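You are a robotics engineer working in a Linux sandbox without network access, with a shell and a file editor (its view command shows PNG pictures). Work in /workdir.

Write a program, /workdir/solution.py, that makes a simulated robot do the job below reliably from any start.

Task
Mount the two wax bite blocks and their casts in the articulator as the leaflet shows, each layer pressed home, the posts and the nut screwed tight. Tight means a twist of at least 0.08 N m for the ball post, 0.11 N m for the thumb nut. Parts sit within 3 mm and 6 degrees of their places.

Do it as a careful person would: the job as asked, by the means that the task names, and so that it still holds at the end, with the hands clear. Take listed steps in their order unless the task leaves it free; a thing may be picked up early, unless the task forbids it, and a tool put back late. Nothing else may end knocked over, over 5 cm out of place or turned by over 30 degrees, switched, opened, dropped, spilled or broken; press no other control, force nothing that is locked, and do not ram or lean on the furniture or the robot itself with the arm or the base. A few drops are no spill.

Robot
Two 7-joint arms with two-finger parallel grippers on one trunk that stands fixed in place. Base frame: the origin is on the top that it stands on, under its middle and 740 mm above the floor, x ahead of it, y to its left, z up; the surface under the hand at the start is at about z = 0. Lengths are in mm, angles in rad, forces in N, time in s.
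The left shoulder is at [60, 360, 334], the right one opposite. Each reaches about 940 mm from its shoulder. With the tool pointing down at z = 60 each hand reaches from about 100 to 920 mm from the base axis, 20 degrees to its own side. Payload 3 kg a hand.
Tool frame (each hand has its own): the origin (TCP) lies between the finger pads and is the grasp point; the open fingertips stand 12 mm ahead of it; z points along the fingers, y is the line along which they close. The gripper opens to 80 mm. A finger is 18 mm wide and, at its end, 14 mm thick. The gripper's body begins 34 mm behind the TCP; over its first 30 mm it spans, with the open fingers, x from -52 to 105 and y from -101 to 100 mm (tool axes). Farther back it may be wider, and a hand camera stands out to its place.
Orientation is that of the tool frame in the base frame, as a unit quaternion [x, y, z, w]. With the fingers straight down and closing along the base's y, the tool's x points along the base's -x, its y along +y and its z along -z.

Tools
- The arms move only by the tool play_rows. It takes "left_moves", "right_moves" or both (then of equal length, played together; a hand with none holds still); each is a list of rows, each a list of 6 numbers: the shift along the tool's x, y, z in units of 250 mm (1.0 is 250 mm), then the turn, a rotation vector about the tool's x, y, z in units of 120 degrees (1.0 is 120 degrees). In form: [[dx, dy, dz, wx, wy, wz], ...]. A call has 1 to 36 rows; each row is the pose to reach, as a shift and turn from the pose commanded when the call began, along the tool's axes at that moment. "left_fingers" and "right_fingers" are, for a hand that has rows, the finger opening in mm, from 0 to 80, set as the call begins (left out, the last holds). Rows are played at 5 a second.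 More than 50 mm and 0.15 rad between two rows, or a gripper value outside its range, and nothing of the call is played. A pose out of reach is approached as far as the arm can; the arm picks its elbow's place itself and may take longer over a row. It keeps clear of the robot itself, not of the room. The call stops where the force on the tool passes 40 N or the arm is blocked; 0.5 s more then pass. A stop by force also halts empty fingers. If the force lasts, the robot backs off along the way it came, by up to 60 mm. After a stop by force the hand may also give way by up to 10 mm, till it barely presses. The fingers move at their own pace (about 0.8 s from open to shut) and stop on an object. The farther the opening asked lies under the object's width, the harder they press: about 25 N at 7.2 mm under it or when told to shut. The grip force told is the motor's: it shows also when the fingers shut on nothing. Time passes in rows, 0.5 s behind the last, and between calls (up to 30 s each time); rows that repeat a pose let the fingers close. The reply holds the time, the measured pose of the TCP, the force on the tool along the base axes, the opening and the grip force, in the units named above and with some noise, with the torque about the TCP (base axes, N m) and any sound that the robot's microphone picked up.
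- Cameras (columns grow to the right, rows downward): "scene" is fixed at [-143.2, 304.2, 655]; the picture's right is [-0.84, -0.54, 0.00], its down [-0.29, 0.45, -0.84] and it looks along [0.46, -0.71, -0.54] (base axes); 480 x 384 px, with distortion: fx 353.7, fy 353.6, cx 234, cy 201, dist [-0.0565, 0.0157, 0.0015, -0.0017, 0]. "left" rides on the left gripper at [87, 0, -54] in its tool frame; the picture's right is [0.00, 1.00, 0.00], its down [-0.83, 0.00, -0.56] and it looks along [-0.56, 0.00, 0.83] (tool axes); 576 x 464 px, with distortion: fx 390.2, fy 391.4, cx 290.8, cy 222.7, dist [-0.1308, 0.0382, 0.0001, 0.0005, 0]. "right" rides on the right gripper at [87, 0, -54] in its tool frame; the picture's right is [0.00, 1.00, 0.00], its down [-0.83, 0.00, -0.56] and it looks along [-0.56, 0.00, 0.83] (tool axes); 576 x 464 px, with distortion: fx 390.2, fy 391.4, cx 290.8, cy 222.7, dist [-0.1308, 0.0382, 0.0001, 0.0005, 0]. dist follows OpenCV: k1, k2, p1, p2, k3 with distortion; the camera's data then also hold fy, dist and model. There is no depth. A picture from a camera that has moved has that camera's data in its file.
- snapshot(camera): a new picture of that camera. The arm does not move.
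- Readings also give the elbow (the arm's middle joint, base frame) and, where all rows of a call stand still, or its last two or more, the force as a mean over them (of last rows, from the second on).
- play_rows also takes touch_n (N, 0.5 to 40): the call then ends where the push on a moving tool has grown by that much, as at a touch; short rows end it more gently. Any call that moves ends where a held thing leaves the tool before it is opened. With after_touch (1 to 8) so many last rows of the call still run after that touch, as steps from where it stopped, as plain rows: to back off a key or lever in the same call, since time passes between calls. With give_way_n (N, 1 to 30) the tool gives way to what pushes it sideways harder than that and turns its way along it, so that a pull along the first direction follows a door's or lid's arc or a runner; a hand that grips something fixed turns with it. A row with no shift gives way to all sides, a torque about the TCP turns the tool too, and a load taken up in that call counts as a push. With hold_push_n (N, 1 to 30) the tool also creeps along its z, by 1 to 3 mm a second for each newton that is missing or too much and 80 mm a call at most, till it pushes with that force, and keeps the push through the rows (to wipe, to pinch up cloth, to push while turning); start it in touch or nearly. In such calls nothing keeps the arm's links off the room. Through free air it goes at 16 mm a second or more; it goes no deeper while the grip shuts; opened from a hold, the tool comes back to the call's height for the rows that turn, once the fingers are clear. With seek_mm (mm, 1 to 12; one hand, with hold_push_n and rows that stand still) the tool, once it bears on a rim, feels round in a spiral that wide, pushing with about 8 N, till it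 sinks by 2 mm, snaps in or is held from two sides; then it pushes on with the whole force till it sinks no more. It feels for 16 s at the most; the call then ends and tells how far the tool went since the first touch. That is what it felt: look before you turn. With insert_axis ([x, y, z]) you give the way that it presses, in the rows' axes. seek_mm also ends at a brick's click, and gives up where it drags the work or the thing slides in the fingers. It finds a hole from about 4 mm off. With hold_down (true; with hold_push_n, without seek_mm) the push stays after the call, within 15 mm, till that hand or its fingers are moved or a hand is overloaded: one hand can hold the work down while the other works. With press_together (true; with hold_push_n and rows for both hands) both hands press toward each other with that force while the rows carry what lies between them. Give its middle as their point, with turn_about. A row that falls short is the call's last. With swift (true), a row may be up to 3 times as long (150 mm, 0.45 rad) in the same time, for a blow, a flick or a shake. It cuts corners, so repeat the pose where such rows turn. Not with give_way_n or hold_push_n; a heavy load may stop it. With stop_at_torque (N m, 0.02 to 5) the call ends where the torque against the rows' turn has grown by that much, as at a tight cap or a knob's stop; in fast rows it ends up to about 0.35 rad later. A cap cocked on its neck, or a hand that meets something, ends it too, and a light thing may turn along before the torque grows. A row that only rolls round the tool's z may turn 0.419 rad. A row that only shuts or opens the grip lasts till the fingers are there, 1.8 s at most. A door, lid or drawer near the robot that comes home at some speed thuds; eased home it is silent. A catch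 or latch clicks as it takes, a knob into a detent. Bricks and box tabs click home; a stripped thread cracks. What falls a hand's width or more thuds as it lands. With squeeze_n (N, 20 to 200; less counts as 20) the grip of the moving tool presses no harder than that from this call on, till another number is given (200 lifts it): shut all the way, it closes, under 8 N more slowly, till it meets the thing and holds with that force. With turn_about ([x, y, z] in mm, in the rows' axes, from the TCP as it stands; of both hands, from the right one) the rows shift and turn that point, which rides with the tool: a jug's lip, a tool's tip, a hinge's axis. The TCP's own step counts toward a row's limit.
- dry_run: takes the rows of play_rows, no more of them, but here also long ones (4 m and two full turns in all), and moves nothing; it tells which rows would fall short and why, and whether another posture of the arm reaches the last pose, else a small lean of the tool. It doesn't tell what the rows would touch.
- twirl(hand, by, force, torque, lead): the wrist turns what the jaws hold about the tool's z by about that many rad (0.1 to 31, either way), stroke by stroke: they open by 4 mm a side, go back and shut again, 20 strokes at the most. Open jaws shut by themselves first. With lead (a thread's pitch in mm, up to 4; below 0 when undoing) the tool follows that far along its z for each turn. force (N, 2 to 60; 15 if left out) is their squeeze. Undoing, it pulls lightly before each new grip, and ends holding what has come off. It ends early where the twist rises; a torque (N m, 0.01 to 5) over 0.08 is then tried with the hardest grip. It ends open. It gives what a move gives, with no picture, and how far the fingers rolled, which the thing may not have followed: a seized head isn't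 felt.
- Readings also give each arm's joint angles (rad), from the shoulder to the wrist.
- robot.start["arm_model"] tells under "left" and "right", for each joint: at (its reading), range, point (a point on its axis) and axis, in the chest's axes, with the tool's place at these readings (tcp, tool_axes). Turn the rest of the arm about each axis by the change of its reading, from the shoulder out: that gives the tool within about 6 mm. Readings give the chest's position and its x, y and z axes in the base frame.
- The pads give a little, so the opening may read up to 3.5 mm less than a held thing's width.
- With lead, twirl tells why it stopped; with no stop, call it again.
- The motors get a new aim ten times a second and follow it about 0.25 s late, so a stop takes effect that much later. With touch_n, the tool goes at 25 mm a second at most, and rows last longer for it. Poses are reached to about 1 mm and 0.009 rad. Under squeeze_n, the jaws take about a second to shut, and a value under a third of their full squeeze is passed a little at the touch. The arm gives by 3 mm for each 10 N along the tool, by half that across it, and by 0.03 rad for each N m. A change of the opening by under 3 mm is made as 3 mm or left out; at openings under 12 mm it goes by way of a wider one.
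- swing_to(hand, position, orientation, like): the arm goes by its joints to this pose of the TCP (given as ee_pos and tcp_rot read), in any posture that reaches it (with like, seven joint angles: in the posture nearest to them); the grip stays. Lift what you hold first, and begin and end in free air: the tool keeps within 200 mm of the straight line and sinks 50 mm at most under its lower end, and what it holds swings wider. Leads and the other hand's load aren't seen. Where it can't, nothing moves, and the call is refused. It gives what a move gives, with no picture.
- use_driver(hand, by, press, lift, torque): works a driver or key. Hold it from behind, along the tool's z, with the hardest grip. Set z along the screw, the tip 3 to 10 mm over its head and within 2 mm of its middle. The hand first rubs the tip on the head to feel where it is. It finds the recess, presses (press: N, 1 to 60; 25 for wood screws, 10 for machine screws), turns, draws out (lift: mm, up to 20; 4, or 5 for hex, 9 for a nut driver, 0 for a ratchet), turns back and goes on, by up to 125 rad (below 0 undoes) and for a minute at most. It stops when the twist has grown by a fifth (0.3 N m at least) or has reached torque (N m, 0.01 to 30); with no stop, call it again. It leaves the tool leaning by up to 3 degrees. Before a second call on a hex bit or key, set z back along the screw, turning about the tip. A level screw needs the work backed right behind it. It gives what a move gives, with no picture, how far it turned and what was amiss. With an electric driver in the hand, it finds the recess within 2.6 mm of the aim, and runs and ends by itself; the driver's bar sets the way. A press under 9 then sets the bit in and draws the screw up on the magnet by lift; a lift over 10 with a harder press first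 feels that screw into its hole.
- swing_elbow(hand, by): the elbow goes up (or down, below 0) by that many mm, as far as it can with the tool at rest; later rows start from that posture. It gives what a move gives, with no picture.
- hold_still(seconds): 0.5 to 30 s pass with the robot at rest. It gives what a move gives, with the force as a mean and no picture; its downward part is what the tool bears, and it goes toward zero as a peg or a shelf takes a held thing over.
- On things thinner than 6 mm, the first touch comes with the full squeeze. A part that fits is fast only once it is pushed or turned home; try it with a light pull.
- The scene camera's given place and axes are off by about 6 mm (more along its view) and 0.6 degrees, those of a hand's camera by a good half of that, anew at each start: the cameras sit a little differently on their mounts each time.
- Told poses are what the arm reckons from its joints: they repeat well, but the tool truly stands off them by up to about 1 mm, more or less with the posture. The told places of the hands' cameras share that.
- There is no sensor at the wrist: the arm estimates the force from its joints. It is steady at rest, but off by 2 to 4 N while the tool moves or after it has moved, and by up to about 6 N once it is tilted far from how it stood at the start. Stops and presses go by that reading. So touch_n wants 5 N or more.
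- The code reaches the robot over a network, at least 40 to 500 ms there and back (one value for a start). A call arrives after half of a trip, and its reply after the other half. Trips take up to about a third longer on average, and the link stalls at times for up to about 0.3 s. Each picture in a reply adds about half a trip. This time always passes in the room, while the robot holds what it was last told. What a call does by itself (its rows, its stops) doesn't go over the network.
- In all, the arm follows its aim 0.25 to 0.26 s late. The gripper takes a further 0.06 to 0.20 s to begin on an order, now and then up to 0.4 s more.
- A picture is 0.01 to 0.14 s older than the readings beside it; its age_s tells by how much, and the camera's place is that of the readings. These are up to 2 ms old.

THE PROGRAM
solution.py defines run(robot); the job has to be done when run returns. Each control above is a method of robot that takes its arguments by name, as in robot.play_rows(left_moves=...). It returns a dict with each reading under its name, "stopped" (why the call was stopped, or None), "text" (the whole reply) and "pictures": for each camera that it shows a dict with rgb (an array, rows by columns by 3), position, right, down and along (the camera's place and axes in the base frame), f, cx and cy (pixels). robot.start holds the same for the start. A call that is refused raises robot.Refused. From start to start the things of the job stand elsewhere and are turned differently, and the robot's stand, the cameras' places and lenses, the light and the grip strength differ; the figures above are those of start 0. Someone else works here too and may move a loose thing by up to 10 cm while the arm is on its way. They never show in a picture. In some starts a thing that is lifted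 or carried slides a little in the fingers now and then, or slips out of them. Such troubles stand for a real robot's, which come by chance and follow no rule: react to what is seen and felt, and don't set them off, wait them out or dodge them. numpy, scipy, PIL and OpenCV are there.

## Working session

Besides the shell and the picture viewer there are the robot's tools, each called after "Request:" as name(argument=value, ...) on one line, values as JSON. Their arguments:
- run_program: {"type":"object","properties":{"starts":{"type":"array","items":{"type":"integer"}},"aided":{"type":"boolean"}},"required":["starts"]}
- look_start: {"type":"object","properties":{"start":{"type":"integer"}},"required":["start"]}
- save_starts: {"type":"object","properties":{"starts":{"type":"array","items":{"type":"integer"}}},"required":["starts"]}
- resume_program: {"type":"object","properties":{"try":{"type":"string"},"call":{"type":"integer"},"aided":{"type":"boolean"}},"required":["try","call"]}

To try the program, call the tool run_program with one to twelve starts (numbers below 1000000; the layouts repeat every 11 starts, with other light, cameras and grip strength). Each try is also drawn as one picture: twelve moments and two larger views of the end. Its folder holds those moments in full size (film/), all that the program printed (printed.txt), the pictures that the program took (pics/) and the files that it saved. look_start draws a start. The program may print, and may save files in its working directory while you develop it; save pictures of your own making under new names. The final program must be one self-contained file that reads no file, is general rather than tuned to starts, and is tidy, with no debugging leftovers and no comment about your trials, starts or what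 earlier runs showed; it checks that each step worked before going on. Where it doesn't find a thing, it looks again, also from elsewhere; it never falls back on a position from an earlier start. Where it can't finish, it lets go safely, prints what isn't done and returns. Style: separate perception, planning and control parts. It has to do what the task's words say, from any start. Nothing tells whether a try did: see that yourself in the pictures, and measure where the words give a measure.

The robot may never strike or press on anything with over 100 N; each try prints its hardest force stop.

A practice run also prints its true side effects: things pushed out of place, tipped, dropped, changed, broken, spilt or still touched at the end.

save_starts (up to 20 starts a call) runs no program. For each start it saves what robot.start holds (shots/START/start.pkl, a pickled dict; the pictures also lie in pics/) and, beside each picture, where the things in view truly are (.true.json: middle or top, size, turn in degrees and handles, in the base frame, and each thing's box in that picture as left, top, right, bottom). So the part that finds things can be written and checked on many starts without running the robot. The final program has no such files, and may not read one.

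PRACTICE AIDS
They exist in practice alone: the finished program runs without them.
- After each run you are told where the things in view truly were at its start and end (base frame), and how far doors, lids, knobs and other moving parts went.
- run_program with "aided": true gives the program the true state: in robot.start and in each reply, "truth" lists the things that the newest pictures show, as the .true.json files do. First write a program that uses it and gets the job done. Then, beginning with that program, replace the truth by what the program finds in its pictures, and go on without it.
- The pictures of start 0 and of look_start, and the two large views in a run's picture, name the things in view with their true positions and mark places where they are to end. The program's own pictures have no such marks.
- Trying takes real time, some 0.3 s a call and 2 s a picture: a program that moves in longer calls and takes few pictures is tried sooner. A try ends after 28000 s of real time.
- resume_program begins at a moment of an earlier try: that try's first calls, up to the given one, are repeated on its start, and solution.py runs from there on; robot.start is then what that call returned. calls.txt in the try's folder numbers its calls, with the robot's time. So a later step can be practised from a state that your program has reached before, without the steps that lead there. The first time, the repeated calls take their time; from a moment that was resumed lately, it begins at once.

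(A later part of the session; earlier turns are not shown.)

```bash
cd /workdir && cat src/40_planning.py
```

```text
# ----------------------------------------------------------------------------------------------
# Planning: postures, clearance, routes and the choice of a grip
# ----------------------------------------------------------------------------------------------

class Chain:
    """Kinematics of one arm. The methods work on many postures at once."""

    SWIVELS = (0.0, 0.5, -0.5, 1.0, -1.0)

    def __init__(self, start, side):
        model = start["arm_model"][side]
        chest = pose_of(start["chest position"], np.array(start["chest axes"]).T)
        self.rest, self.limits = np.array(model["at"]), np.array(model["range"])
        self.points, self.axes = apply(chest, model["point"]), unit(np.array(model["axis"]) @ chest[:3, :3].T)
        self.tool = chest @ pose_of(model["tcp"], Rotation.from_matrix(np.array(model["tool_axes"]).T).as_matrix())
        self.shoulder = self.points[1]
        ahead = self.forward([0, 0, 0, 2, 0, 1.1, 0])[0][0, :3, 3] - self.shoulder
        self.facing = np.arctan2(ahead[1], ahead[0])

    def forward(self, joints):
        """Tool poses, and a point on and the direction of each joint's axis."""
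        change = np.atleast_2d(joints) - self.rest
        frame, points, axes = np.tile(np.eye(4), (len(change), 1, 1)), [], []
        for point, axis, angles in zip(self.points, self.axes, change.T):
            points.append(frame[:, :3, :3] @ point + frame[:, :3, 3])
            axes.append(frame[:, :3, :3] @ axis)
            link = np.tile(np.eye(4), (len(change), 1, 1))
            link[:, :3, :3] = Rotation.from_rotvec(np.outer(angles, axis)).as_matrix()
            link[:, :3, 3] = point - link[:, :3, :3] @ point
            frame = frame @ link
        return frame @ self.tool, np.stack(points, 1), np.stack(axes, 1)

    def solve(self, tools, joints):
        """Postures near the given ones, with the third joint kept, and the strain of each (infinite if unsolved)."""
        tools, joints = np.reshape(tools, (-1, 4, 4)), np.array(joints, float, ndmin=2)
        low, high = self.limits[:, 0] + 0.02, self.limits[:, 1] - 0.02
        for _ in range(22):
            reached, points, axes = self.forward(joints)
            twist = Rotation.from_matrix(tools[:, :3, :3] @ reached[:, :3, :3].transpose(0, 2, 1)).as_rotvec()
            error = np.c_[(tools - reached)[:, :3, 3] / 300, twist]
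            if np.abs(error).max() < 1e-4:
                break
            slopes = np.dstack([np.cross(axes, reached[:, None, :3, 3] - points) / 300, axes])
            slopes[:, 2] = 0
            normal = slopes.transpose(0, 2, 1) @ slopes + 1e-3 * np.eye(6)
            step = (slopes @ np.linalg.solve(normal, error[..., None]))[..., 0]
            joints = np.clip(joints + step / np.maximum(1, 2.5 * np.abs(step).max(1, keepdims=True)), low, high)
        return joints, np.where(np.abs(error).max(1) < 1e-3, self.strain(joints), np.inf)

    def strain(self, joints):
        """Cost of being near a joint's limit, near full stretch or twisted."""
        slack = np.minimum(joints - self.limits[:, 0], self.limits[:, 1] - joints)
        slack[:, 3] = np.minimum(slack[:, 3], (joints[:, 3] - 0.5) / 2)
        cramp = np.maximum(0, 1 - slack / (0.3, 0.3, 0.3, 0.2, 0.3, 0.3, 0.4))
        return 3 * (cramp ** 2).sum(1) + np.abs(joints[:, 2]) + 0.2 * np.abs(joints[:, 4])

    def postures(self, *stages):
        """For each tool pose of the first stage, the easiest posture from which the later stages are in reach."""
        stages = [np.repeat(np.reshape(stage, (-1, 4, 4)), len(self.SWIVELS), 0) for stage in stages]
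        tools = stages[0]
        wrists = tools[:, :3, 3] - 200 * tools[:, :3, 2] - self.shoulder
        joints = np.tile([0, 0, 0, 2.2, 0, 0.95, 0], (len(tools), 1))
        joints[:, 2] = np.tile(self.SWIVELS, len(tools) // len(self.SWIVELS))
        joints[:, 0] = (np.arctan2(wrists[:, 1], wrists[:, 0]) - self.facing) * np.sign(self.axes[0, 2]) - joints[:, 2]
        guess, _, axes = self.forward(joints)
        roll = np.arctan2((np.cross(guess[:, :3, 1], tools[:, :3, 1]) * axes[:, 6]).sum(1),
                          (guess[:, :3, 1] * tools[:, :3, 1]).sum(1))
        middle = self.limits[6].mean()
        joints[:, 6] = middle + np.radians(wrap(np.degrees(roll - middle)))
        joints, strain = self.solve(tools, joints)
        later = joints.copy()
        for stage in stages[1:]:
            fit = np.isfinite(strain)
            if fit.any():
                later[fit], more = self.solve(stage[fit], later[fit])
                strain[fit] = np.maximum(strain[fit], more)
        strain = strain.reshape(-1, len(self.SWIVELS))
        best = strain.argmin(1) + np.arange(len(strain)) * len(self.SWIVELS)
        return joints[best], strain.min(1)

    def column(self):
        """Balls (x, y, z, radius) that fill the room which the robot keeps free round this arm's pedestal."""
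        return np.c_[np.linspace(self.shoulder * (1, 1, 0), self.shoulder, 12), np.full(12, 96)]

    def links(self, joints):
        """Balls that fill the shoulder and upper arm, and balls that fill the forearm and wrist."""
        tool, (_, shoulder, bend, elbow, _, wrist, hand), axes = (item[0] for item in self.forward(joints))
        upper = np.vstack([np.linspace(shoulder - 60 * axes[1], shoulder + 60 * axes[1], 3), np.linspace(shoulder, bend, 6)])
        lower = np.vstack([np.linspace(elbow, wrist, 7), wrist + 45 * axes[5], wrist - 45 * axes[5],
                           hand - 85 * tool[:3, 2], hand - 125 * tool[:3, 2]])
        return np.c_[upper, np.full(len(upper), 60)], np.c_[lower, np.full(len(lower), 50)]


def box_gap(boxes, pose, balls):
    """Smallest distance, up to ROOMY, between (low, high) boxes in a frame and (x, y, z, radius) balls."""
    local, reach = apply(inverse(pose), balls[:, :3]), balls[:, 3:] + ROOMY
    near = ((local > boxes[:, 0].min(0) - reach) & (local < boxes[:, 1].max(0) + reach)).all(1)
    beyond = np.maximum(boxes[:, 0] - local[near, None], local[near, None] - boxes[:, 1])
    gaps = np.linalg.norm(np.maximum(beyond, 0), axis=2) + np.minimum(beyond.max(2), 0)
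    return float((gaps - balls[near, 3:]).min(initial=ROOMY))


def ball_gap(first, second):
    return float((cdist(first[:, :3], second[:, :3]) - first[:, 3:] - second[:, 3]).min(initial=np.inf))


def lowest(boxes, pose):
    return float((boxes * pose[2, :3]).min(1).sum(1).min() + pose[2, 3])


@functools.cache
def surface_balls(mesh):
    """Small balls spread over the surface of a mesh, its corners included."""
    shares = np.array([(a, b, 16 - a - b) for a in range(17) for b in range(17 - a)]) / 16
    points = (shares @ mesh.points[mesh.faces]).reshape(-1, 3)
    points = points[np.argsort(-np.linalg.norm(points - points.mean(0), axis=1))]
    points = points[np.unique(np.floor(points / 8), axis=0, return_index=True)[1]]
    return np.c_[points, np.full(len(points), 0.5)]


def placed_balls(mesh, pose):
    balls = surface_balls(mesh)
    return np.c_[apply(pose, balls[:, :3]), balls[:, 3]]


def joined(groups):
    return np.vstack([np.zeros((0, 4)), *groups])


def crowding(gap):
    return np.where(gap > TIGHT, 5 * np.maximum(0, 1 - gap / ROOMY) ** 2, np.inf)


class Space:
    """What one arm has to keep clear of. Friends are things whose place is well known and that the fingers may touch."""

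    def __init__(self, chain, partner, fixtures, things, friends=()):
        self.chain = chain
        balls = {part: placed_balls(part.mesh, pose) for part, pose in things.items()}
        self.friends = joined(balls[part] for part in balls if part in friends)
        self.strangers = joined([fixtures, *(balls[part] for part in balls if part not in friends)])
        self.room = joined([self.friends, self.strangers])
        self.column = chain.column() - (0, 0, 0, 6)
        self.body = joined([self.column, partner])
        self.tall = joined([self.room[self.room[:, 2] + self.room[:, 3] > 50], partner])

    def hand_gap(self, tool, opening):
        known = min(lowest(HAND_BOXES, tool), box_gap(HAND_BOXES, tool, self.friends), box_gap(HAND_BOXES, tool, self.body))
        return min(max(known, 2 * known - TIGHT), box_gap(HAND_BOXES, tool, self.strangers),
                   2 * box_gap(finger_boxes(opening), tool, self.strangers))

    def arm_gap(self, joints):
        upper, lower = self.chain.links(joints)
        return min(ball_gap(np.vstack([upper, lower]), self.tall), ball_gap(lower[-5:], self.column) + 15,
                   lower[:, 2].min() - 50)

    def way_gap(self, joints, opening, load):
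        """The room round arm, hand and load; load is None or (mesh, its pose in the tool)."""
        tool = self.chain.forward(joints)[0][0]
        shapes = [(np.vstack([HAND_BOXES, finger_boxes(opening)]), tool)]
        if load:
            shapes.append((np.array([(load[0].points.min(0), load[0].points.max(0))]), tool @ load[1]))
        return min(self.arm_gap(joints) + 8, *(min(lowest(*shape), box_gap(*shape, self.room), box_gap(*shape, self.body) + 16)
                                               for shape in shapes))

    def stances(self, tools, opening, rise):
        """Cost (infinite if impossible) of working at each tool pose, and the posture so much above it."""
        tools, gaps = np.reshape(tools, (-1, 4, 4)), []
        for tool in tools:
            gap = self.hand_gap(tool, opening)
            for z in np.linspace(rise, 0, 2 + int(rise / 40), endpoint=False) if gap > TIGHT else ():
                gap = min(gap, self.hand_gap(shift(z=z) @ tool, opening))
            gaps.append(gap)
        gaps, costs, joints = np.array(gaps), np.full(len(tools), np.inf), np.zeros((len(tools), 7))
        clear = gaps > TIGHT
        if clear.any():
            joints[clear], costs[clear] = self.chain.postures(*(shift(z=z) @ tools[clear] for z in (rise, rise / 2, 0)))
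            reached = np.flatnonzero(np.isfinite(costs))
            for index, low in zip(reached, self.chain.solve(tools[reached], joints[reached])[0] if len(reached) else ()):
                gaps[index] = min(gaps[index], self.arm_gap(joints[index]), self.arm_gap(low))
        return costs + crowding(gaps), joints

    def way_up(self, joints, height, opening, load):
        """A posture with the tool at this height or above that is reached in a straight line, or None."""
        tool = self.chain.forward(joints)[0][0]
        if tool[2, 3] > height - 10:
            return joints
        outward = np.r_[unit(tool[:2, 3] - self.chain.shoulder[:2]), 0]
        sideways, least = np.cross((0, 0, 1), outward), min(self.way_gap(joints, opening, load) - 2, 10)
        for out, side in ((0, 0), (30, 0), (-30, 0), (0, 30), (0, -30), (60, 0), (-60, 0), (120, 0), (-120, 0)):
            top = shift(*out * outward + side * sideways) @ at_height(tool, height)
            tools = [between(tool, top, share) for share in np.linspace(0, 1, int(distance(tool, top) / 15) + 2)[1:]]
            found, strain = self.chain.solve(tools, np.tile(joints, (len(tools), 1)))
            if np.isfinite(strain).all() and all(self.way_gap(posture, opening, load) > least for posture in found):
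                return found[-1]
        return None

    def route(self, start, goal, opening, load=None):
        """Two postures: rise from the start to the first, swing to the second and sink to the goal. None if there is no way."""
        best, room = None, 12.0
        for height in (0, 110, 150, 200, 260, 330, 420):
            ends = [self.way_up(joints, height, opening, load) for joints in (start, goal)]
            if ends[0] is not None and ends[1] is not None:
                steps = np.linspace(*ends, int(np.abs(ends[1] - ends[0]).max() / 0.04) + 3)
                gap = min(self.way_gap(joints, opening, load) for joints in steps)
                if gap > room:
                    best, room = ends, gap
            if room > ROOMY - 3:
                break
        return best


@dataclass(frozen=True)
class Hold:
    """One way for one hand to hold a part."""
    side: str
    grip: Grip
    yaw: float
    tilt: float
    roll: float = 0.0

    @property
    def pose(self):
        return self.grip.pose(self.yaw, self.tilt, self.roll)

    @property
    def cost(self):
        return self.grip.cost + abs(self.tilt) / 50 + abs(self.roll) / 5

    @property
    def settled(self):
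        """The hold once the pads have squared the part to themselves."""
        return replace(self, roll=0.0)


@dataclass
class Move:
    """Take a part in one hold and bring it to the goal in the other; they differ in yaw only for round parts."""
    cost: float
    take: Hold
    put: Hold
    goal: np.ndarray


class Planner:
    """Chooses holds, resting places and a place for the base. Things are given as {part: pose}."""

    TILTS = (0, -10, -18, -26, 10, 18, 26, 33, 40, 47)
    EASY = 4.0

    def __init__(self, chains, bench):
        self.chains, self.bench, self.banned = chains, bench, set()
        self.parks = {side: chain.postures(shift(300, chain.shoulder[1], 620) @ DOWN)[0][0] for side, chain in chains.items()}

    def space(self, side, things, friends=()):
        """The space of one arm while the other is parked."""
        other = next(name for name in self.chains if name != side)
        links = np.vstack(self.chains[other].links(self.parks[other])) + (0, 0, 0, 20)
        return Space(self.chains[side], joined([self.chains[other].column(), links]), self.bench.fixtures, things, friends)

    def holds(self, grips, rolls=(0,)):
        return [Hold(side, grip, yaw, tilt, roll) for side in self.chains for grip in grips for yaw in grip.turns
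                for tilt in self.TILTS for roll in rolls if not (grip.aside and abs(tilt) < 18)]

    def rate(self, holds, pose, things, friends, rise):
        """Costs of those holds that are possible on a part at this pose."""
        costs, spaces = {}, {side: self.space(side, things, friends) for side in {hold.side for hold in holds}}
        for (side, grip), group in itertools.groupby(holds, lambda hold: (hold.side, hold.grip)):
            group = list(group)
            found = spaces[side].stances([pose @ hold.pose for hold in group], grip.opening, rise)[0]
            costs.update({hold: cost for hold, cost in zip(group, found) if np.isfinite(cost)})
        return costs

    def takes(self, part, things, holds=None):
        holds = [hold for hold in holds or self.holds(part.grips, part.rolls) if (part, "take", hold) not in self.banned]
        costs = self.rate(holds, things[part], things, [part, *(mounted(part, things) if seated(part, things, 12) else ())], HOVER)
        return {hold: cost + hold.cost for hold, cost in costs.items()}

    def puts(self, part, things):
        """Costs of the holds with which the part can be brought to its seat; for a screw, with room to turn."""
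        holds = [hold for hold in self.holds(part.grips) if not hold.grip.rough and (part, "put", hold) not in self.banned]
        costs = self.rate(holds, things[BASE] @ part.seat, without(things, part), mounted(part, things), approach(part))
        if part.fixing != "screw":
            return costs
        strokes = {hold: [costs.get(replace(hold, yaw=(hold.yaw - step) % 360), np.inf) for step in range(0, 70, 10)]
                   for hold in costs}
        return {hold: max(stroke) for hold, stroke in strokes.items() if np.isfinite(max(stroke))}

    def push(self, part, things):
        """The easiest way to set the fingertips on top of a layer, or None."""
        holds = [hold for hold in self.holds([part.push]) if (part, "push", hold) not in self.banned]
        costs = self.rate(holds, things[part], things, [part, *mounted(part, things)], HOVER)
        return min(costs, key=lambda hold: costs[hold] + hold.cost, default=None)

    @staticmethod
    def pair(part, takes, puts, goal):
        """The cheapest move that these takes and puts allow."""
        def key(hold):
            return replace(hold.settled, yaw=0) if part.round else hold.settled
        best = {key(hold): hold for hold in sorted(puts, key=puts.get, reverse=True)}
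        moves = [Move(cost + puts[best[key(hold)]], hold, best[key(hold)], goal)
                 for hold, cost in takes.items() if key(hold) in best]
        return min(moves, key=lambda move: move.cost, default=Move(np.inf, None, None, goal))

    def direct(self, part, things):
        return self.pair(part, self.takes(part, things), self.puts(part, things), things[BASE] @ part.seat)

    def relay(self, part, things, later):
        """A move to a free spot from where the part is easy to mount when the things stand as they will later."""
        takes, puts = self.takes(part, things), self.puts(part, later)
        firsts = varied(takes, 5)
        seconds = varied({hold: cost + hold.cost for hold, cost in puts.items()}, 5)
        if part.round:
            seconds = [replace(hold, yaw=yaw) for hold in seconds for yaw in (0, 90, 180, 270)]
        best = Move(np.inf, None, None, things[part])
        for x, y in self.bench.free_spots(part, things, later) if firsts and seconds else ():
            for yaw in (0,) if part.round else yaw_of(things[part]) + np.arange(0, 360, 45):
                spot = shift(x, y) @ turn("z", yaw)
                onward = self.pair(part, self.takes(part, {**later, part: spot}, seconds), puts, spot).cost
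                if onward + takes[firsts[0]] < best.cost:
                    drops = [replace(hold.settled, yaw=(hold.yaw + step) % 360) for hold in firsts
                             for step in (range(0, 360, 45) if part.round else (0,))]
                    move = self.pair(part, takes, self.rate(drops, spot, {**things, part: spot}, [part], HOVER), spot)
                    move.cost += onward
                    best = min(best, move, key=lambda item: item.cost)
            if firsts and best.cost < takes[firsts[0]] + 2:
                break
        return best

    def for_mounting(self, part, things):
        """The next move towards mounting the part: to its seat, or to a spot from where that is easier."""
        move = self.direct(part, things)
        if move.cost > self.EASY:
            detour = self.relay(part, things, things)
            if detour.cost + 1.0 < move.cost:
                return detour
        return move

    def ahead_of(self, part, things):
        """A later part that mounting this one would shut in, and the move that sets it free; or None."""
        after = {**things, part: things[BASE] @ part.seat}
        for other in LEAFLET[LEAFLET.index(part) + 1:]:
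            if other.round or distance(things[other], things[BASE]) > 200:
                continue
            then = min(self.takes(other, after).values(), default=np.inf)
            if then > self.EASY - 1 and min(self.takes(other, things).values(), default=np.inf) < then - 1:
                move = self.relay(other, things, assembled(other, things))
                if np.isfinite(move.cost):
                    return other, move
        return None

    def for_base(self, things):
        """A shift of the bare base that makes room for the hardest step, the incisal table; or None if there is enough."""
        table = next(part for part in LEAFLET if part.kind == "incisal table")

        def hardship(base):
            return min(self.puts(table, assembled(table, {**things, BASE: base})).values(), default=np.inf)

        if hardship(things[BASE]) < 2.0:
            return None
        takes, others = self.takes(BASE, things), self.space("right", without(things, BASE)).strangers
        best, away = Move(np.inf, None, None, things[BASE]), unit(things[BASE][:2, 3])
        for length, yaw in itertools.product((45, 30), (10, -10, 20, -20)):
            goal = things[BASE] @ shift(y=length) @ turn("z", yaw)
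            gap = min(ball_gap(placed_balls(BASE.mesh, between(things[BASE], goal, share)), others) for share in (0.5, 1))
            if gap > 8 and takes:
                move = self.pair(BASE, takes, self.takes(BASE, {**things, BASE: goal}), goal)
                move.cost = move.cost / 4 + hardship(goal) + crowding(gap) / 2
                best = min(best, move, key=lambda item: item.cost)
        return best if np.isfinite(best.cost) else None


def varied(costs, count):
    """The cheapest holds, one of each hand, grip and direction."""
    best = {(hold.side, hold.grip, hold.yaw // 45): hold for hold in sorted(costs, key=costs.get, reverse=True)}
    return sorted(best.values(), key=costs.get)[:count]


def without(things, part):
    return {other: pose for other, pose in things.items() if other is not part}


def seated(part, things, within=3.0):
    return distance(things[part], things[BASE] @ part.seat) < within


def mounted(part, things):
    """The base and what stands on it when it is the part's turn."""
    return [BASE, *LEAFLET[:LEAFLET.index(part)]] if part in LEAFLET else [BASE]


def assembled(part, things):
    """The things as they will stand when it is the part's turn."""
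    return {**things, **{other: things[BASE] @ other.seat for other in mounted(part, things)}}


def approach(part):
    """From how high above its seat a part has to come straight down."""
    return 135.0 if part.kind == "incisal pin" else 40.0


TIGHT, ROOMY, HOVER = 3.0, 24.0, 50.0
```

```bash
cd /workdir && cat src/50_control.py src/60_job.py dev/rig.py dev/core.py dev/feas.py solution.py; tail -5 runs/023_start3/calls.txt
```

```text
# ----------------------------------------------------------------------------------------------
# Control of one arm
# ----------------------------------------------------------------------------------------------

class Setback(Exception):
    """A step did not go as planned."""


class Arm:
    def __init__(self, robot, side):
        self.robot, self.side = robot, side
        self.chain = Chain(robot.start, side)
        self.correction = np.eye(4)
        self.sounds = []
        self.note(robot.start)

    def note(self, reply):
        side = self.side
        self.pose = pose_of(reply[f"{side}_ee_pos"], Rotation.from_quat(reply[f"{side}_tcp_rot"]).as_matrix())
        self.joints = np.array(reply[f"{side}_joint angles"])
        self.force, self.torque = np.array(reply[f"{side}_ft_force"]), np.array(reply[f"{side}_torque"])
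        self.opening = reply[f"{side}_width"]
        self.stopped, self.text = reply.get("stopped"), reply["text"]
        self.sounds += re.findall(r"snap|click|pop|crack|thud", " ".join(re.findall(r"heard:.*", self.text)))

    def look(self):
        picture = self.robot.snapshot(camera=self.side)["pictures"][self.side]
        return View(picture, self.correction, self.opening)

    def rows(self, targets, pace, spin_pace):
        """Rows that lead through the targets in steps of at most pace mm and spin_pace degrees."""
        poses = [self.pose]
        for target in targets:
            start = poses[-1]
            count = int(np.ceil(max(distance(start, target) / pace, angle(start, target) / spin_pace, 1e-6)))
            poses += [between(start, target, (index + 1) / count) for index in range(count)]
        steps = [inverse(self.pose) @ pose for pose in poses[1:]]
        return [[*map(float, step[:3, 3] / 250), *map(float, spin_of(step) / np.radians(120))] for step in steps]

    def play(self, rows, fingers=None, **options):
        options[f"{self.side}_moves"] = rows
        if fingers is not None:
            options[f"{self.side}_fingers"] = float(fingers)
        self.note(self.robot.play_rows(**options))

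    def can_reach(self, *targets):
        reply = self.robot.dry_run(**{f"{self.side}_moves": self.rows(targets, 1000, 80)})
        return "fall short" not in reply["text"]

    def glide(self, *targets, pace=20.0, spin_pace=7.0, rest=1, **options):
        """Move in straight lines; returns whether the arm ran to the end without a stop."""
        rows = self.rows(targets, pace, spin_pace)
        if len(rows) + rest > 36:
            return self.glide(*targets, pace=pace * 1.15, spin_pace=min(spin_pace * 1.15, 8.4), rest=rest, **options)
        self.play(rows + rows[-1:] * rest, **options)
        return not self.stopped

    def arrive(self, target, **options):
        """Move through free air and make sure that the tool is there."""
        self.glide(target, rest=2, **options)
        if not self.stopped and (distance(self.pose, target) > 0.3 or angle(self.pose, target) > 0.25):
            self.glide(target, rest=2)
        if self.stopped or distance(self.pose, target) > 2 or angle(self.pose, target) > 1.5:
            raise Setback(f"the {self.side} hand did not get where it should ({self.stopped or 'out of reach'})")

    def set_fingers(self, opening, **options):
        self.play([[0.0] * 6] * 4, opening, **options)

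    def swing(self, joints):
        """Go by the joints; where the robot refuses that, lead the tool along the same way."""
        tools = self.chain.forward(np.linspace(self.joints, joints, 9)[1:])[0]
        try:
            self.note(self.robot.swing_to(hand=self.side, position=tools[-1, :3, 3].tolist(), like=joints.tolist(),
                                          orientation=Rotation.from_matrix(tools[-1, :3, :3]).as_quat().tolist()))
        except self.robot.Refused:
            if not self.can_reach(*tools):
                raise Setback(f"the {self.side} arm cannot get there") from None
            for pair in tools.reshape(-1, 2, 4, 4):
                if not self.glide(*pair):
                    break
        if self.stopped or distance(self.pose, tools[-1]) > 10:
            raise Setback(f"the {self.side} arm was stopped on its way")

    def creep(self, target, touch=9.0):
        """Move at a pace at which a touch does no harm; returns whether nothing was touched."""
        return self.glide(target, pace=5.0, spin_pace=4.0, rest=2, touch_n=touch)

    def grasp(self, squeeze):
        """Shut the fingers and wait until they stand still."""
        for _ in range(4):
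            before = self.opening
            self.set_fingers(0, squeeze_n=squeeze)
            if abs(self.opening - before) < 0.4:
                break

    def press(self, limit, floor, enough=lambda load: False, step=1.2):
        """Push down step by step, giving way sideways, until the load reaches the limit, the tool is down at the
        floor, something snaps home or enough(load) holds. Returns the load."""
        unloaded, drift, load, heard = self.force, np.zeros(2), np.zeros(3), len(self.sounds)
        for _ in range(60):
            aside = np.zeros(2)
            if load[2] > 3.5:
                drift += 0.05 * load[:2]
                aside = np.clip(drift + 0.1 * load[:2], -1, 1)
            self.glide(shift(*aside, -step) @ self.pose, rest=2)
            load = self.force - unloaded
            if self.stopped or load[2] >= limit or self.pose[2, 3] < floor or self.sounds[heard:] or enough(load):
                break
        return load

    def ease(self, load):
        """Take a load off the tool."""
        self.glide(shift(*load / 3.3) @ self.pose, pace=2.0)


# ----------------------------------------------------------------------------------------------
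# The job
# ----------------------------------------------------------------------------------------------

def above(pose, height):
    return shift(z=height) @ pose


class Job:
    def __init__(self, robot):
        self.arms = {side: Arm(robot, side) for side in ("left", "right")}
        self.bench = Bench()
        self.planner = Planner({side: arm.chain for side, arm in self.arms.items()}, self.bench)
        self.things = self.bench.things
        self.load = None
        self.done = []

    # Getting about

    def other(self, arm):
        return next(other for other in self.arms.values() if other is not arm)

    def swing(self, arm, joints):
        if np.abs(arm.joints - joints).max() < 0.05:
            return
        part, in_hand = self.load[1:] if self.load and self.load[0] is arm else (None, None)
        space = self.planner.space(arm.side, without(self.things, part))
        way = space.route(arm.joints, joints, arm.opening, (part.mesh, in_hand) if part else None)
        if way is None:
            raise Setback(f"there is no free way for the {arm.side} arm")
        risen, _, goal = arm.chain.forward([*way, joints])[0]
        if distance(arm.pose, risen) > 5 and not arm.glide(risen, pace=15):
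            raise Setback(f"the {arm.side} hand was stopped as it rose")
        arm.swing(way[1])
        if distance(arm.pose, goal) > 5 and not (arm.glide(goal, pace=15) if space.way_gap(joints, arm.opening, None) > 15
                                                 else arm.creep(goal)):
            raise Setback(f"the {arm.side} hand was stopped as it sank")
        self.check_load()

    def park(self, arm):
        self.swing(arm, self.planner.parks[arm.side])

    def hover(self, arm, tool, height):
        """Bring the tool over a pose, in a posture from which it can go straight down."""
        self.park(self.other(arm))
        joints, strain = arm.chain.postures(*(above(tool, z) for z in (height, height / 2, 0)))
        if not np.isfinite(strain[0]):
            raise Setback(f"the {arm.side} arm does not reach")
        self.swing(arm, joints[0])

    def check_load(self):
        if self.load and self.load[0].opening < 4:
            part, self.load = self.load[1], None
            raise Setback(f"the {part.name} slipped out of the fingers")

    # Taking and setting down

    def take(self, part, hold):
        arm = self.arms[hold.side]
        if abs(arm.opening - hold.grip.opening) > 1.5:
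            arm.set_fingers(hold.grip.opening)
        self.hover(arm, self.things[part] @ hold.pose, HOVER)
        seen = self.bench.locate(arm.look(), part)
        tool = seen @ hold.pose
        if not arm.creep(tool):
            raise Setback(f"the hand touched something on its way down to the {part.name}")
        arm.grasp(part.squeeze)
        if abs(arm.opening - hold.grip.width) > 5:
            raise Setback(f"the fingers did not close on the {part.name} as they should")
        self.load = (arm, part, inverse(hold.settled.pose) if hold.roll else inverse(arm.pose) @ seen)
        return arm

    def lift(self, arm, height):
        if not arm.creep(above(arm.pose, height), touch=20):
            raise Setback("the hand was held back as it lifted")
        self.check_load()

    def let_go(self, arm, opening, height=HOVER):
        part, in_hand = self.load[1:]
        self.things[part], self.load = arm.pose @ in_hand, None
        arm.set_fingers(opening)
        arm.creep(above(arm.pose, height), touch=20)

    def look_at_load(self, arm):
        view = arm.look()
        self.load = (arm, self.load[1], measure_held(view, *self.load[1:]))
        return view

    def set_down(self, arm, hold, spot):
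        self.hover(arm, spot @ hold.pose, HOVER)
        self.look_at_load(arm)
        tool = self.tool_for(spot, hold)
        if not arm.creep(above(tool, 4)):
            raise Setback("the spot for setting down is not free")
        arm.ease(arm.press(5, tool[2, 3] - 4))
        self.let_go(arm, hold.grip.opening)

    def tool_for(self, goal, hold):
        """The tool pose that brings the load to the goal; a round part may turn so that the hand stays as planned."""
        part, in_hand = self.load[1:]
        yaw = yaw_of(hold.pose @ in_hand) if part.round else 0
        return goal @ turn("z", yaw) @ inverse(in_hand)

    # Mounting

    def aim(self, arm, hold, height):
        """Hold the load so high over its seat, measure both in one picture, and return the tool pose for the seat."""
        part = self.load[1]
        if not arm.creep(above(self.tool_for(self.things[BASE] @ part.seat, hold), height)):
            raise Setback(f"the {part.name} touched something on its way")
        view = self.look_at_load(arm)
        self.bench.locate_articulator(view, part, self.load[2])
        return self.tool_for(self.things[BASE] @ part.seat, hold)

    def press_on(self, arm, hold):
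        part = self.load[1]
        tool = self.aim(arm, hold, 16)
        arm.arrive(above(tool, 12), pace=5)
        heard = len(arm.sounds)
        arm.creep(above(tool, 6), touch=6)
        load = arm.press(20, tool[2, 3] - 3)
        arm.ease(load)
        self.let_go(arm, hold.grip.opening)
        return "snap" in arm.sounds[heard:]

    def push_home(self, part):
        hold = self.planner.push(part, self.things)
        arm, tool = self.arms[hold.side], self.things[part] @ hold.pose
        arm.set_fingers(hold.grip.opening)
        self.hover(arm, tool, HOVER)
        arm.creep(above(tool, 8))
        heard = len(arm.sounds)
        arm.press(31, tool[2, 3] - 8, step=1.5)
        arm.creep(above(tool, HOVER), touch=20)
        return "snap" in arm.sounds[heard:]

    def relocate(self, part, move):
        arm = self.take(part, move.take)
        self.lift(arm, HOVER)
        self.set_down(arm, move.put, move.goal)

    def bring(self, part):
        """Take the part and hold it over its seat."""
        while early := self.planner.ahead_of(part, self.things):
            self.relocate(*early)
        move = self.planner.for_mounting(part, self.things)
        if distance(move.goal, self.things[BASE] @ part.seat) > 1:
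            self.relocate(part, move)
            move = self.planner.direct(part, self.things)
        if move.take is None:
            raise Setback(f"there is no room to take the {part.name}")
        arm = self.take(part, move.take)
        self.lift(arm, HOVER)
        self.hover(arm, move.goal @ move.put.pose, approach(part))
        return arm, move.put

    def prepare(self):
        for arm in sorted(self.arms.values(), key=lambda arm: -arm.pose[0, 3]):
            arm.swing(self.planner.parks[arm.side])
        for arm in self.arms.values():
            views = []
            for opening in (20, 50, 80):
                arm.set_fingers(opening)
                views.append(arm.look())
            arm.correction = camera_correction(views)
"""Development harness: tracing, picture log and a truth-fed bench."""
import sys,time,pickle,os; sys.path.insert(0,'/workdir/dev')
import core
from lib2 import *
np.set_printoptions(precision=1,suppress=True,linewidth=220)
LOG=[]; R=None; VERBOSE=[1]
def fmt(h): return f'{h.side[0]} w{h.grip.width:.0f}{"a" if h.grip.aside else ""} y{h.yaw:.0f} t{h.tilt} r{h.roll:.0f}' if h else '-'
def show(x):
    if isinstance(x,Part): return x.name
    if isinstance(x,Hold): return fmt(x)
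    if isinstance(x,Arm): return x.side
    if isinstance(x,Move): return f'<{x.cost:.1f} {fmt(x.take)} > {fmt(x.put)} @{x.goal[:3,3]} {yaw_of(x.goal):.0f}>'
    if isinstance(x,np.ndarray): return str(np.r_[x[:3,3],yaw_of(x),lean_of(x)]) if x.shape==(4,4) else str(x)
    if isinstance(x,(tuple,list)): return '('+', '.join(map(show,x))+')'
    if isinstance(x,float): return f'{x:.2f}'
    if isinstance(x,(View,dict)) or callable(x): return '.'
    return str(x)[:60]
def trace(cls,*names,after=False):
    for n in names:
        def wrap_(f,n=n):
            def g(self,*a,**k):
                if not after: print(f'[{R.n}] {n}',*map(show,a))
                t=time.process_time(); o=f(self,*a,**k)
                if after and o is not None: print(f'[{R.n}] {n}',*map(show,a),'->',show(o),f'{time.process_time()-t:.0f}s')
                return o
            return g
        setattr(cls,n,wrap_(getattr(cls,n)))
_fit=core.fit_edges
def fit(scenes,pose,doubt,frame=None,**k):
    f=_fit(scenes,pose,doubt,frame,**k); who=sys._getframe(1).f_code.co_name; fr=pose if frame is None else frame
    if VERBOSE[0] and who not in QUIET: print(f'      fit {who} s={f.support:.2f} n={f.count} d={xyzr(inverse(fr)@f.pose@inverse(pose)@fr)} sd={f.spread}')
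    if LOG and who not in QUIET: LOG[-1]['fits'].append((who,scenes[0][1].lofts,pose,f.pose,f.support,[(m.lofts,p) for m,p in scenes[0][2][:2]]))
    return f
QUIET=set()
core.fit_edges=fit
class Rig(Spy):
    def __init__(s,r,n=0): super().__init__(r); s.n=n
    def __getattr__(s,name):
        f=getattr(s.r,name)
        def g(**k):
            s.n+=1
            try: o=f(**k)
            except s.Refused as e: print(f'[{s.n}]    ! refused {name}:',e); raise
            s.take(o); s.last=o
            if name=='dry_run' and 'fall short' in o['text']: print(f'[{s.n}]    ! dry',o['text'][:250])
            e=extra(o['text']) if name not in('snapshot','dry_run') else ''
            if e.strip(): print(f'[{s.n}]    !',e[:260])
            return o
        return g
_look=Arm.look
def look(a):
    v=_look(a); LOG.append(dict(pic=R.last['pictures'][a.side],cor=a.correction,w=a.opening,truth=R.last.get('truth'),side=a.side,n=R.n,fits=[])); return v
Arm.look=look
_press=Arm.press
def press_(a,limit,floor,*r,**k):
    F0=a.force; g=a.glide; rows=[]
    def glide(*x,**y):
        o=g(*x,**y); rows.append(f'{a.pose[2,3]-floor:.1f}:{(a.force-F0)[2]:.0f}({np.linalg.norm((a.force-F0)[:2]):.0f})'); return o
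    a.glide=glide
    try: o=_press(a,limit,floor,*r,**k)
    finally: del a.glide
    print(f'[{R.n}]    press over floor',' '.join(rows)); return o
Arm.press=press_
_grasp=Arm.grasp
def grasp(a,sq): _grasp(a,sq); print(f'[{R.n}]    grasp w={a.opening} f={R.last[a.side+"_grasp_force"]}')
Arm.grasp=grasp
def save(): pickle.dump(LOG,open('log.pkl','wb'))
def start(robot,n=0):
    global R
    R=Rig(robot,n); return R
def true_things():
    W={}
    if 'base' in R.T: W[BASE]=tpose(R.T['base'])
    posts=sorted([tpose(t) for t in R.posts],key=lambda p:-p[0,3]) if 'posts' in R.__dict__ else []
    if 'rack' in R.T: W[RACK]=tpose(R.T['rack'])
    for p in LEAFLET:
        if p.kind=='post':
            if posts: W[p]=posts.pop(0)
        elif p.kind in R.T: W[p]=tpose(R.T[p.kind])
    return W
def rel(part):
    t=R.T[part.kind]; print('   TRUE',part.name,xyzr(inverse(tpose(R.T['base']))@tpose(t)),'tilt',t['tilt'],t['foot_top_z'])
def truth_bench(job):
    import feas
    pl,W=feas.setup(START); job.things.update(W); job.things.update({k:v for k,v in true_things().items() if k.kind!='post'})
    job.bench.fixtures=pl.bench.fixtures; job.bench.free_spots=pl.bench.free_spots
trace(Job,'take','set_down','press_on','push_home','relocate','bring')
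trace(Planner,'for_mounting','ahead_of','for_base',after=True)

def restore(job,run,done):
    for k,c in pickle.load(open(f'/workdir/runs/{run}/cal.pkl','rb')).items(): job.arms[k].correction=c
    R.snapshot(camera='scene'); truth_bench(job)
    for p in LEAFLET[:done]: job.things[p]=job.things[BASE]@p.seat
import glob
for _f in sorted(glob.glob('/workdir/src/*.py')):
    exec(compile(open(_f).read(),_f,'exec'))
import sys,time; sys.path.insert(0,'/workdir/dev')
from lib2 import *
from layouts import things as tthings
def setup(s):
    st=pickle.load(open(f'/workdir/shots/{s}/start.pkl','rb')); C={k:Chain(st,k) for k in('left','right')}; TT=[t for t in tthings(s) if t['name'] in NAMES and t['name']!='bite leaflet']
    P={NAMES[t['name']]:tpose(t) for t in TT}; posts=sorted([tpose(t) for t in TT if t['name']=='ball post'],key=lambda p:-p[0,3])
    W={BASE:P['base'],RACK:at_height(posts[0],0)}
    for p in LEAFLET: W[p]=posts.pop(0) if p.kind=='post' else P[p.kind]
    y0=-160 if P['base'][1,3]>-300 else -460
    y,z=np.meshgrid(np.arange(y0-250,y0+250,15),np.arange(0,270,12)); leaf=np.c_[542+0.576*z.ravel()+11.5,y.ravel(),z.ravel(),np.full(y.size,10)]
    x,y=np.meshgrid(np.arange(210,470,15),np.arange(y0+275,y0+500,15)); clutter=np.c_[x.ravel(),y.ravel(),np.full(x.size,25),np.full(x.size,12)]
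    F=np.vstack([leaf,clutter,np.c_[np.linspace((-30,0,0),(-90,0,500),12),np.full(12,65)]])
    def spots(part,now,later):
        x,y=np.meshgrid(np.arange(120,540,10),np.arange(y0-230,y0+400,10)); g=np.c_[x.ravel(),y.ravel()]
        B=np.vstack([F,C['left'].column(),C['right'].column(),*[placed_balls(p.mesh,q) for w in(now,later) for p,q in w.items() if p is not part]]); B=B[B[:,2]<200]
        d=cdist(g,B[:,:2])-B[:,3]; r=np.linalg.norm(part.mesh.points[:,:2],axis=1).max()
        room=d.min(1)-r; tall=d[:,B[:,2]+B[:,3]>55].min(1); sc=np.where(room>6,np.minimum(room,30)+0.5*np.minimum(tall,125),-1); out=[]
        while sc.max()>0 and len(out)<6:
            i=sc.argmax(); out.append(g[i]); sc[np.linalg.norm(g-g[i],axis=1)<45]=-1
        return out
    b=Bench(); b.fixtures=F; b.free_spots=spots
    return Planner(C,b),W
def fmt(h): return f'{h.side[0]} w{h.grip.width:.0f}{"a" if h.grip.aside else ""} y{h.yaw:.0f} t{h.tilt} r{h.roll:.0f}' if h else '-'
def say(n,m,t): print(f'  {n:28s} {m.cost:4.1f} {fmt(m.take):24s} {fmt(m.put):24s} {m.goal[:3,3]} {yaw_of(m.goal):.0f}  {time.time()-t:.0f}s',flush=True)
def simulate(pl,W):
    t=time.time(); m=pl.for_base(W)
    if m: say('BASE',m,t); W[BASE]=m.goal
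    for part in LEAFLET:
        for k in range(3):
            t=time.time(); a=pl.ahead_of(part,W)
            if not a: break
            say('  early '+a[0].name,a[1],t); W[a[0]]=a[1].goal
        for k in range(3):
            m=pl.for_mounting(part,W); W[part]=m.goal; say(part.name if seated(part,W) else '  relay '+part.name,m,t); t=time.time()
            if seated(part,W): break
if __name__=='__main__':
    for s in map(int,sys.argv[1:]): print('== layout',s); simulate(*setup(s))
import sys; sys.path.insert(0,'/workdir/dev')
import rig
from rig import *
def run(robot):
    R=rig.start(robot,91); job=Job(R); restore(job,'020_start3',3)
    try:
        for part in LEAFLET[3:6]:
            arm,hold=job.bring(part)
            home=job.press_on(arm,hold); v=arm.look(); rel(part)
            if not home: job.push_home(part); v=arm.look(); rel(part)
            job.things[part]=job.things[BASE]@part.seat
        arm,hold=job.bring(LEAFLET[6]); pickle.dump((hold.side,hold.yaw,hold.tilt,job.load[2],{k.name:v for k,v in job.things.items()}),open('state.pkl','wb'))
    finally: rig.save()
182 329.7 s play_rows
183 333.1 s play_rows
184 335.9 s play_rows
185 338.4 s swing_to
186 341.0 s play_rows
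```

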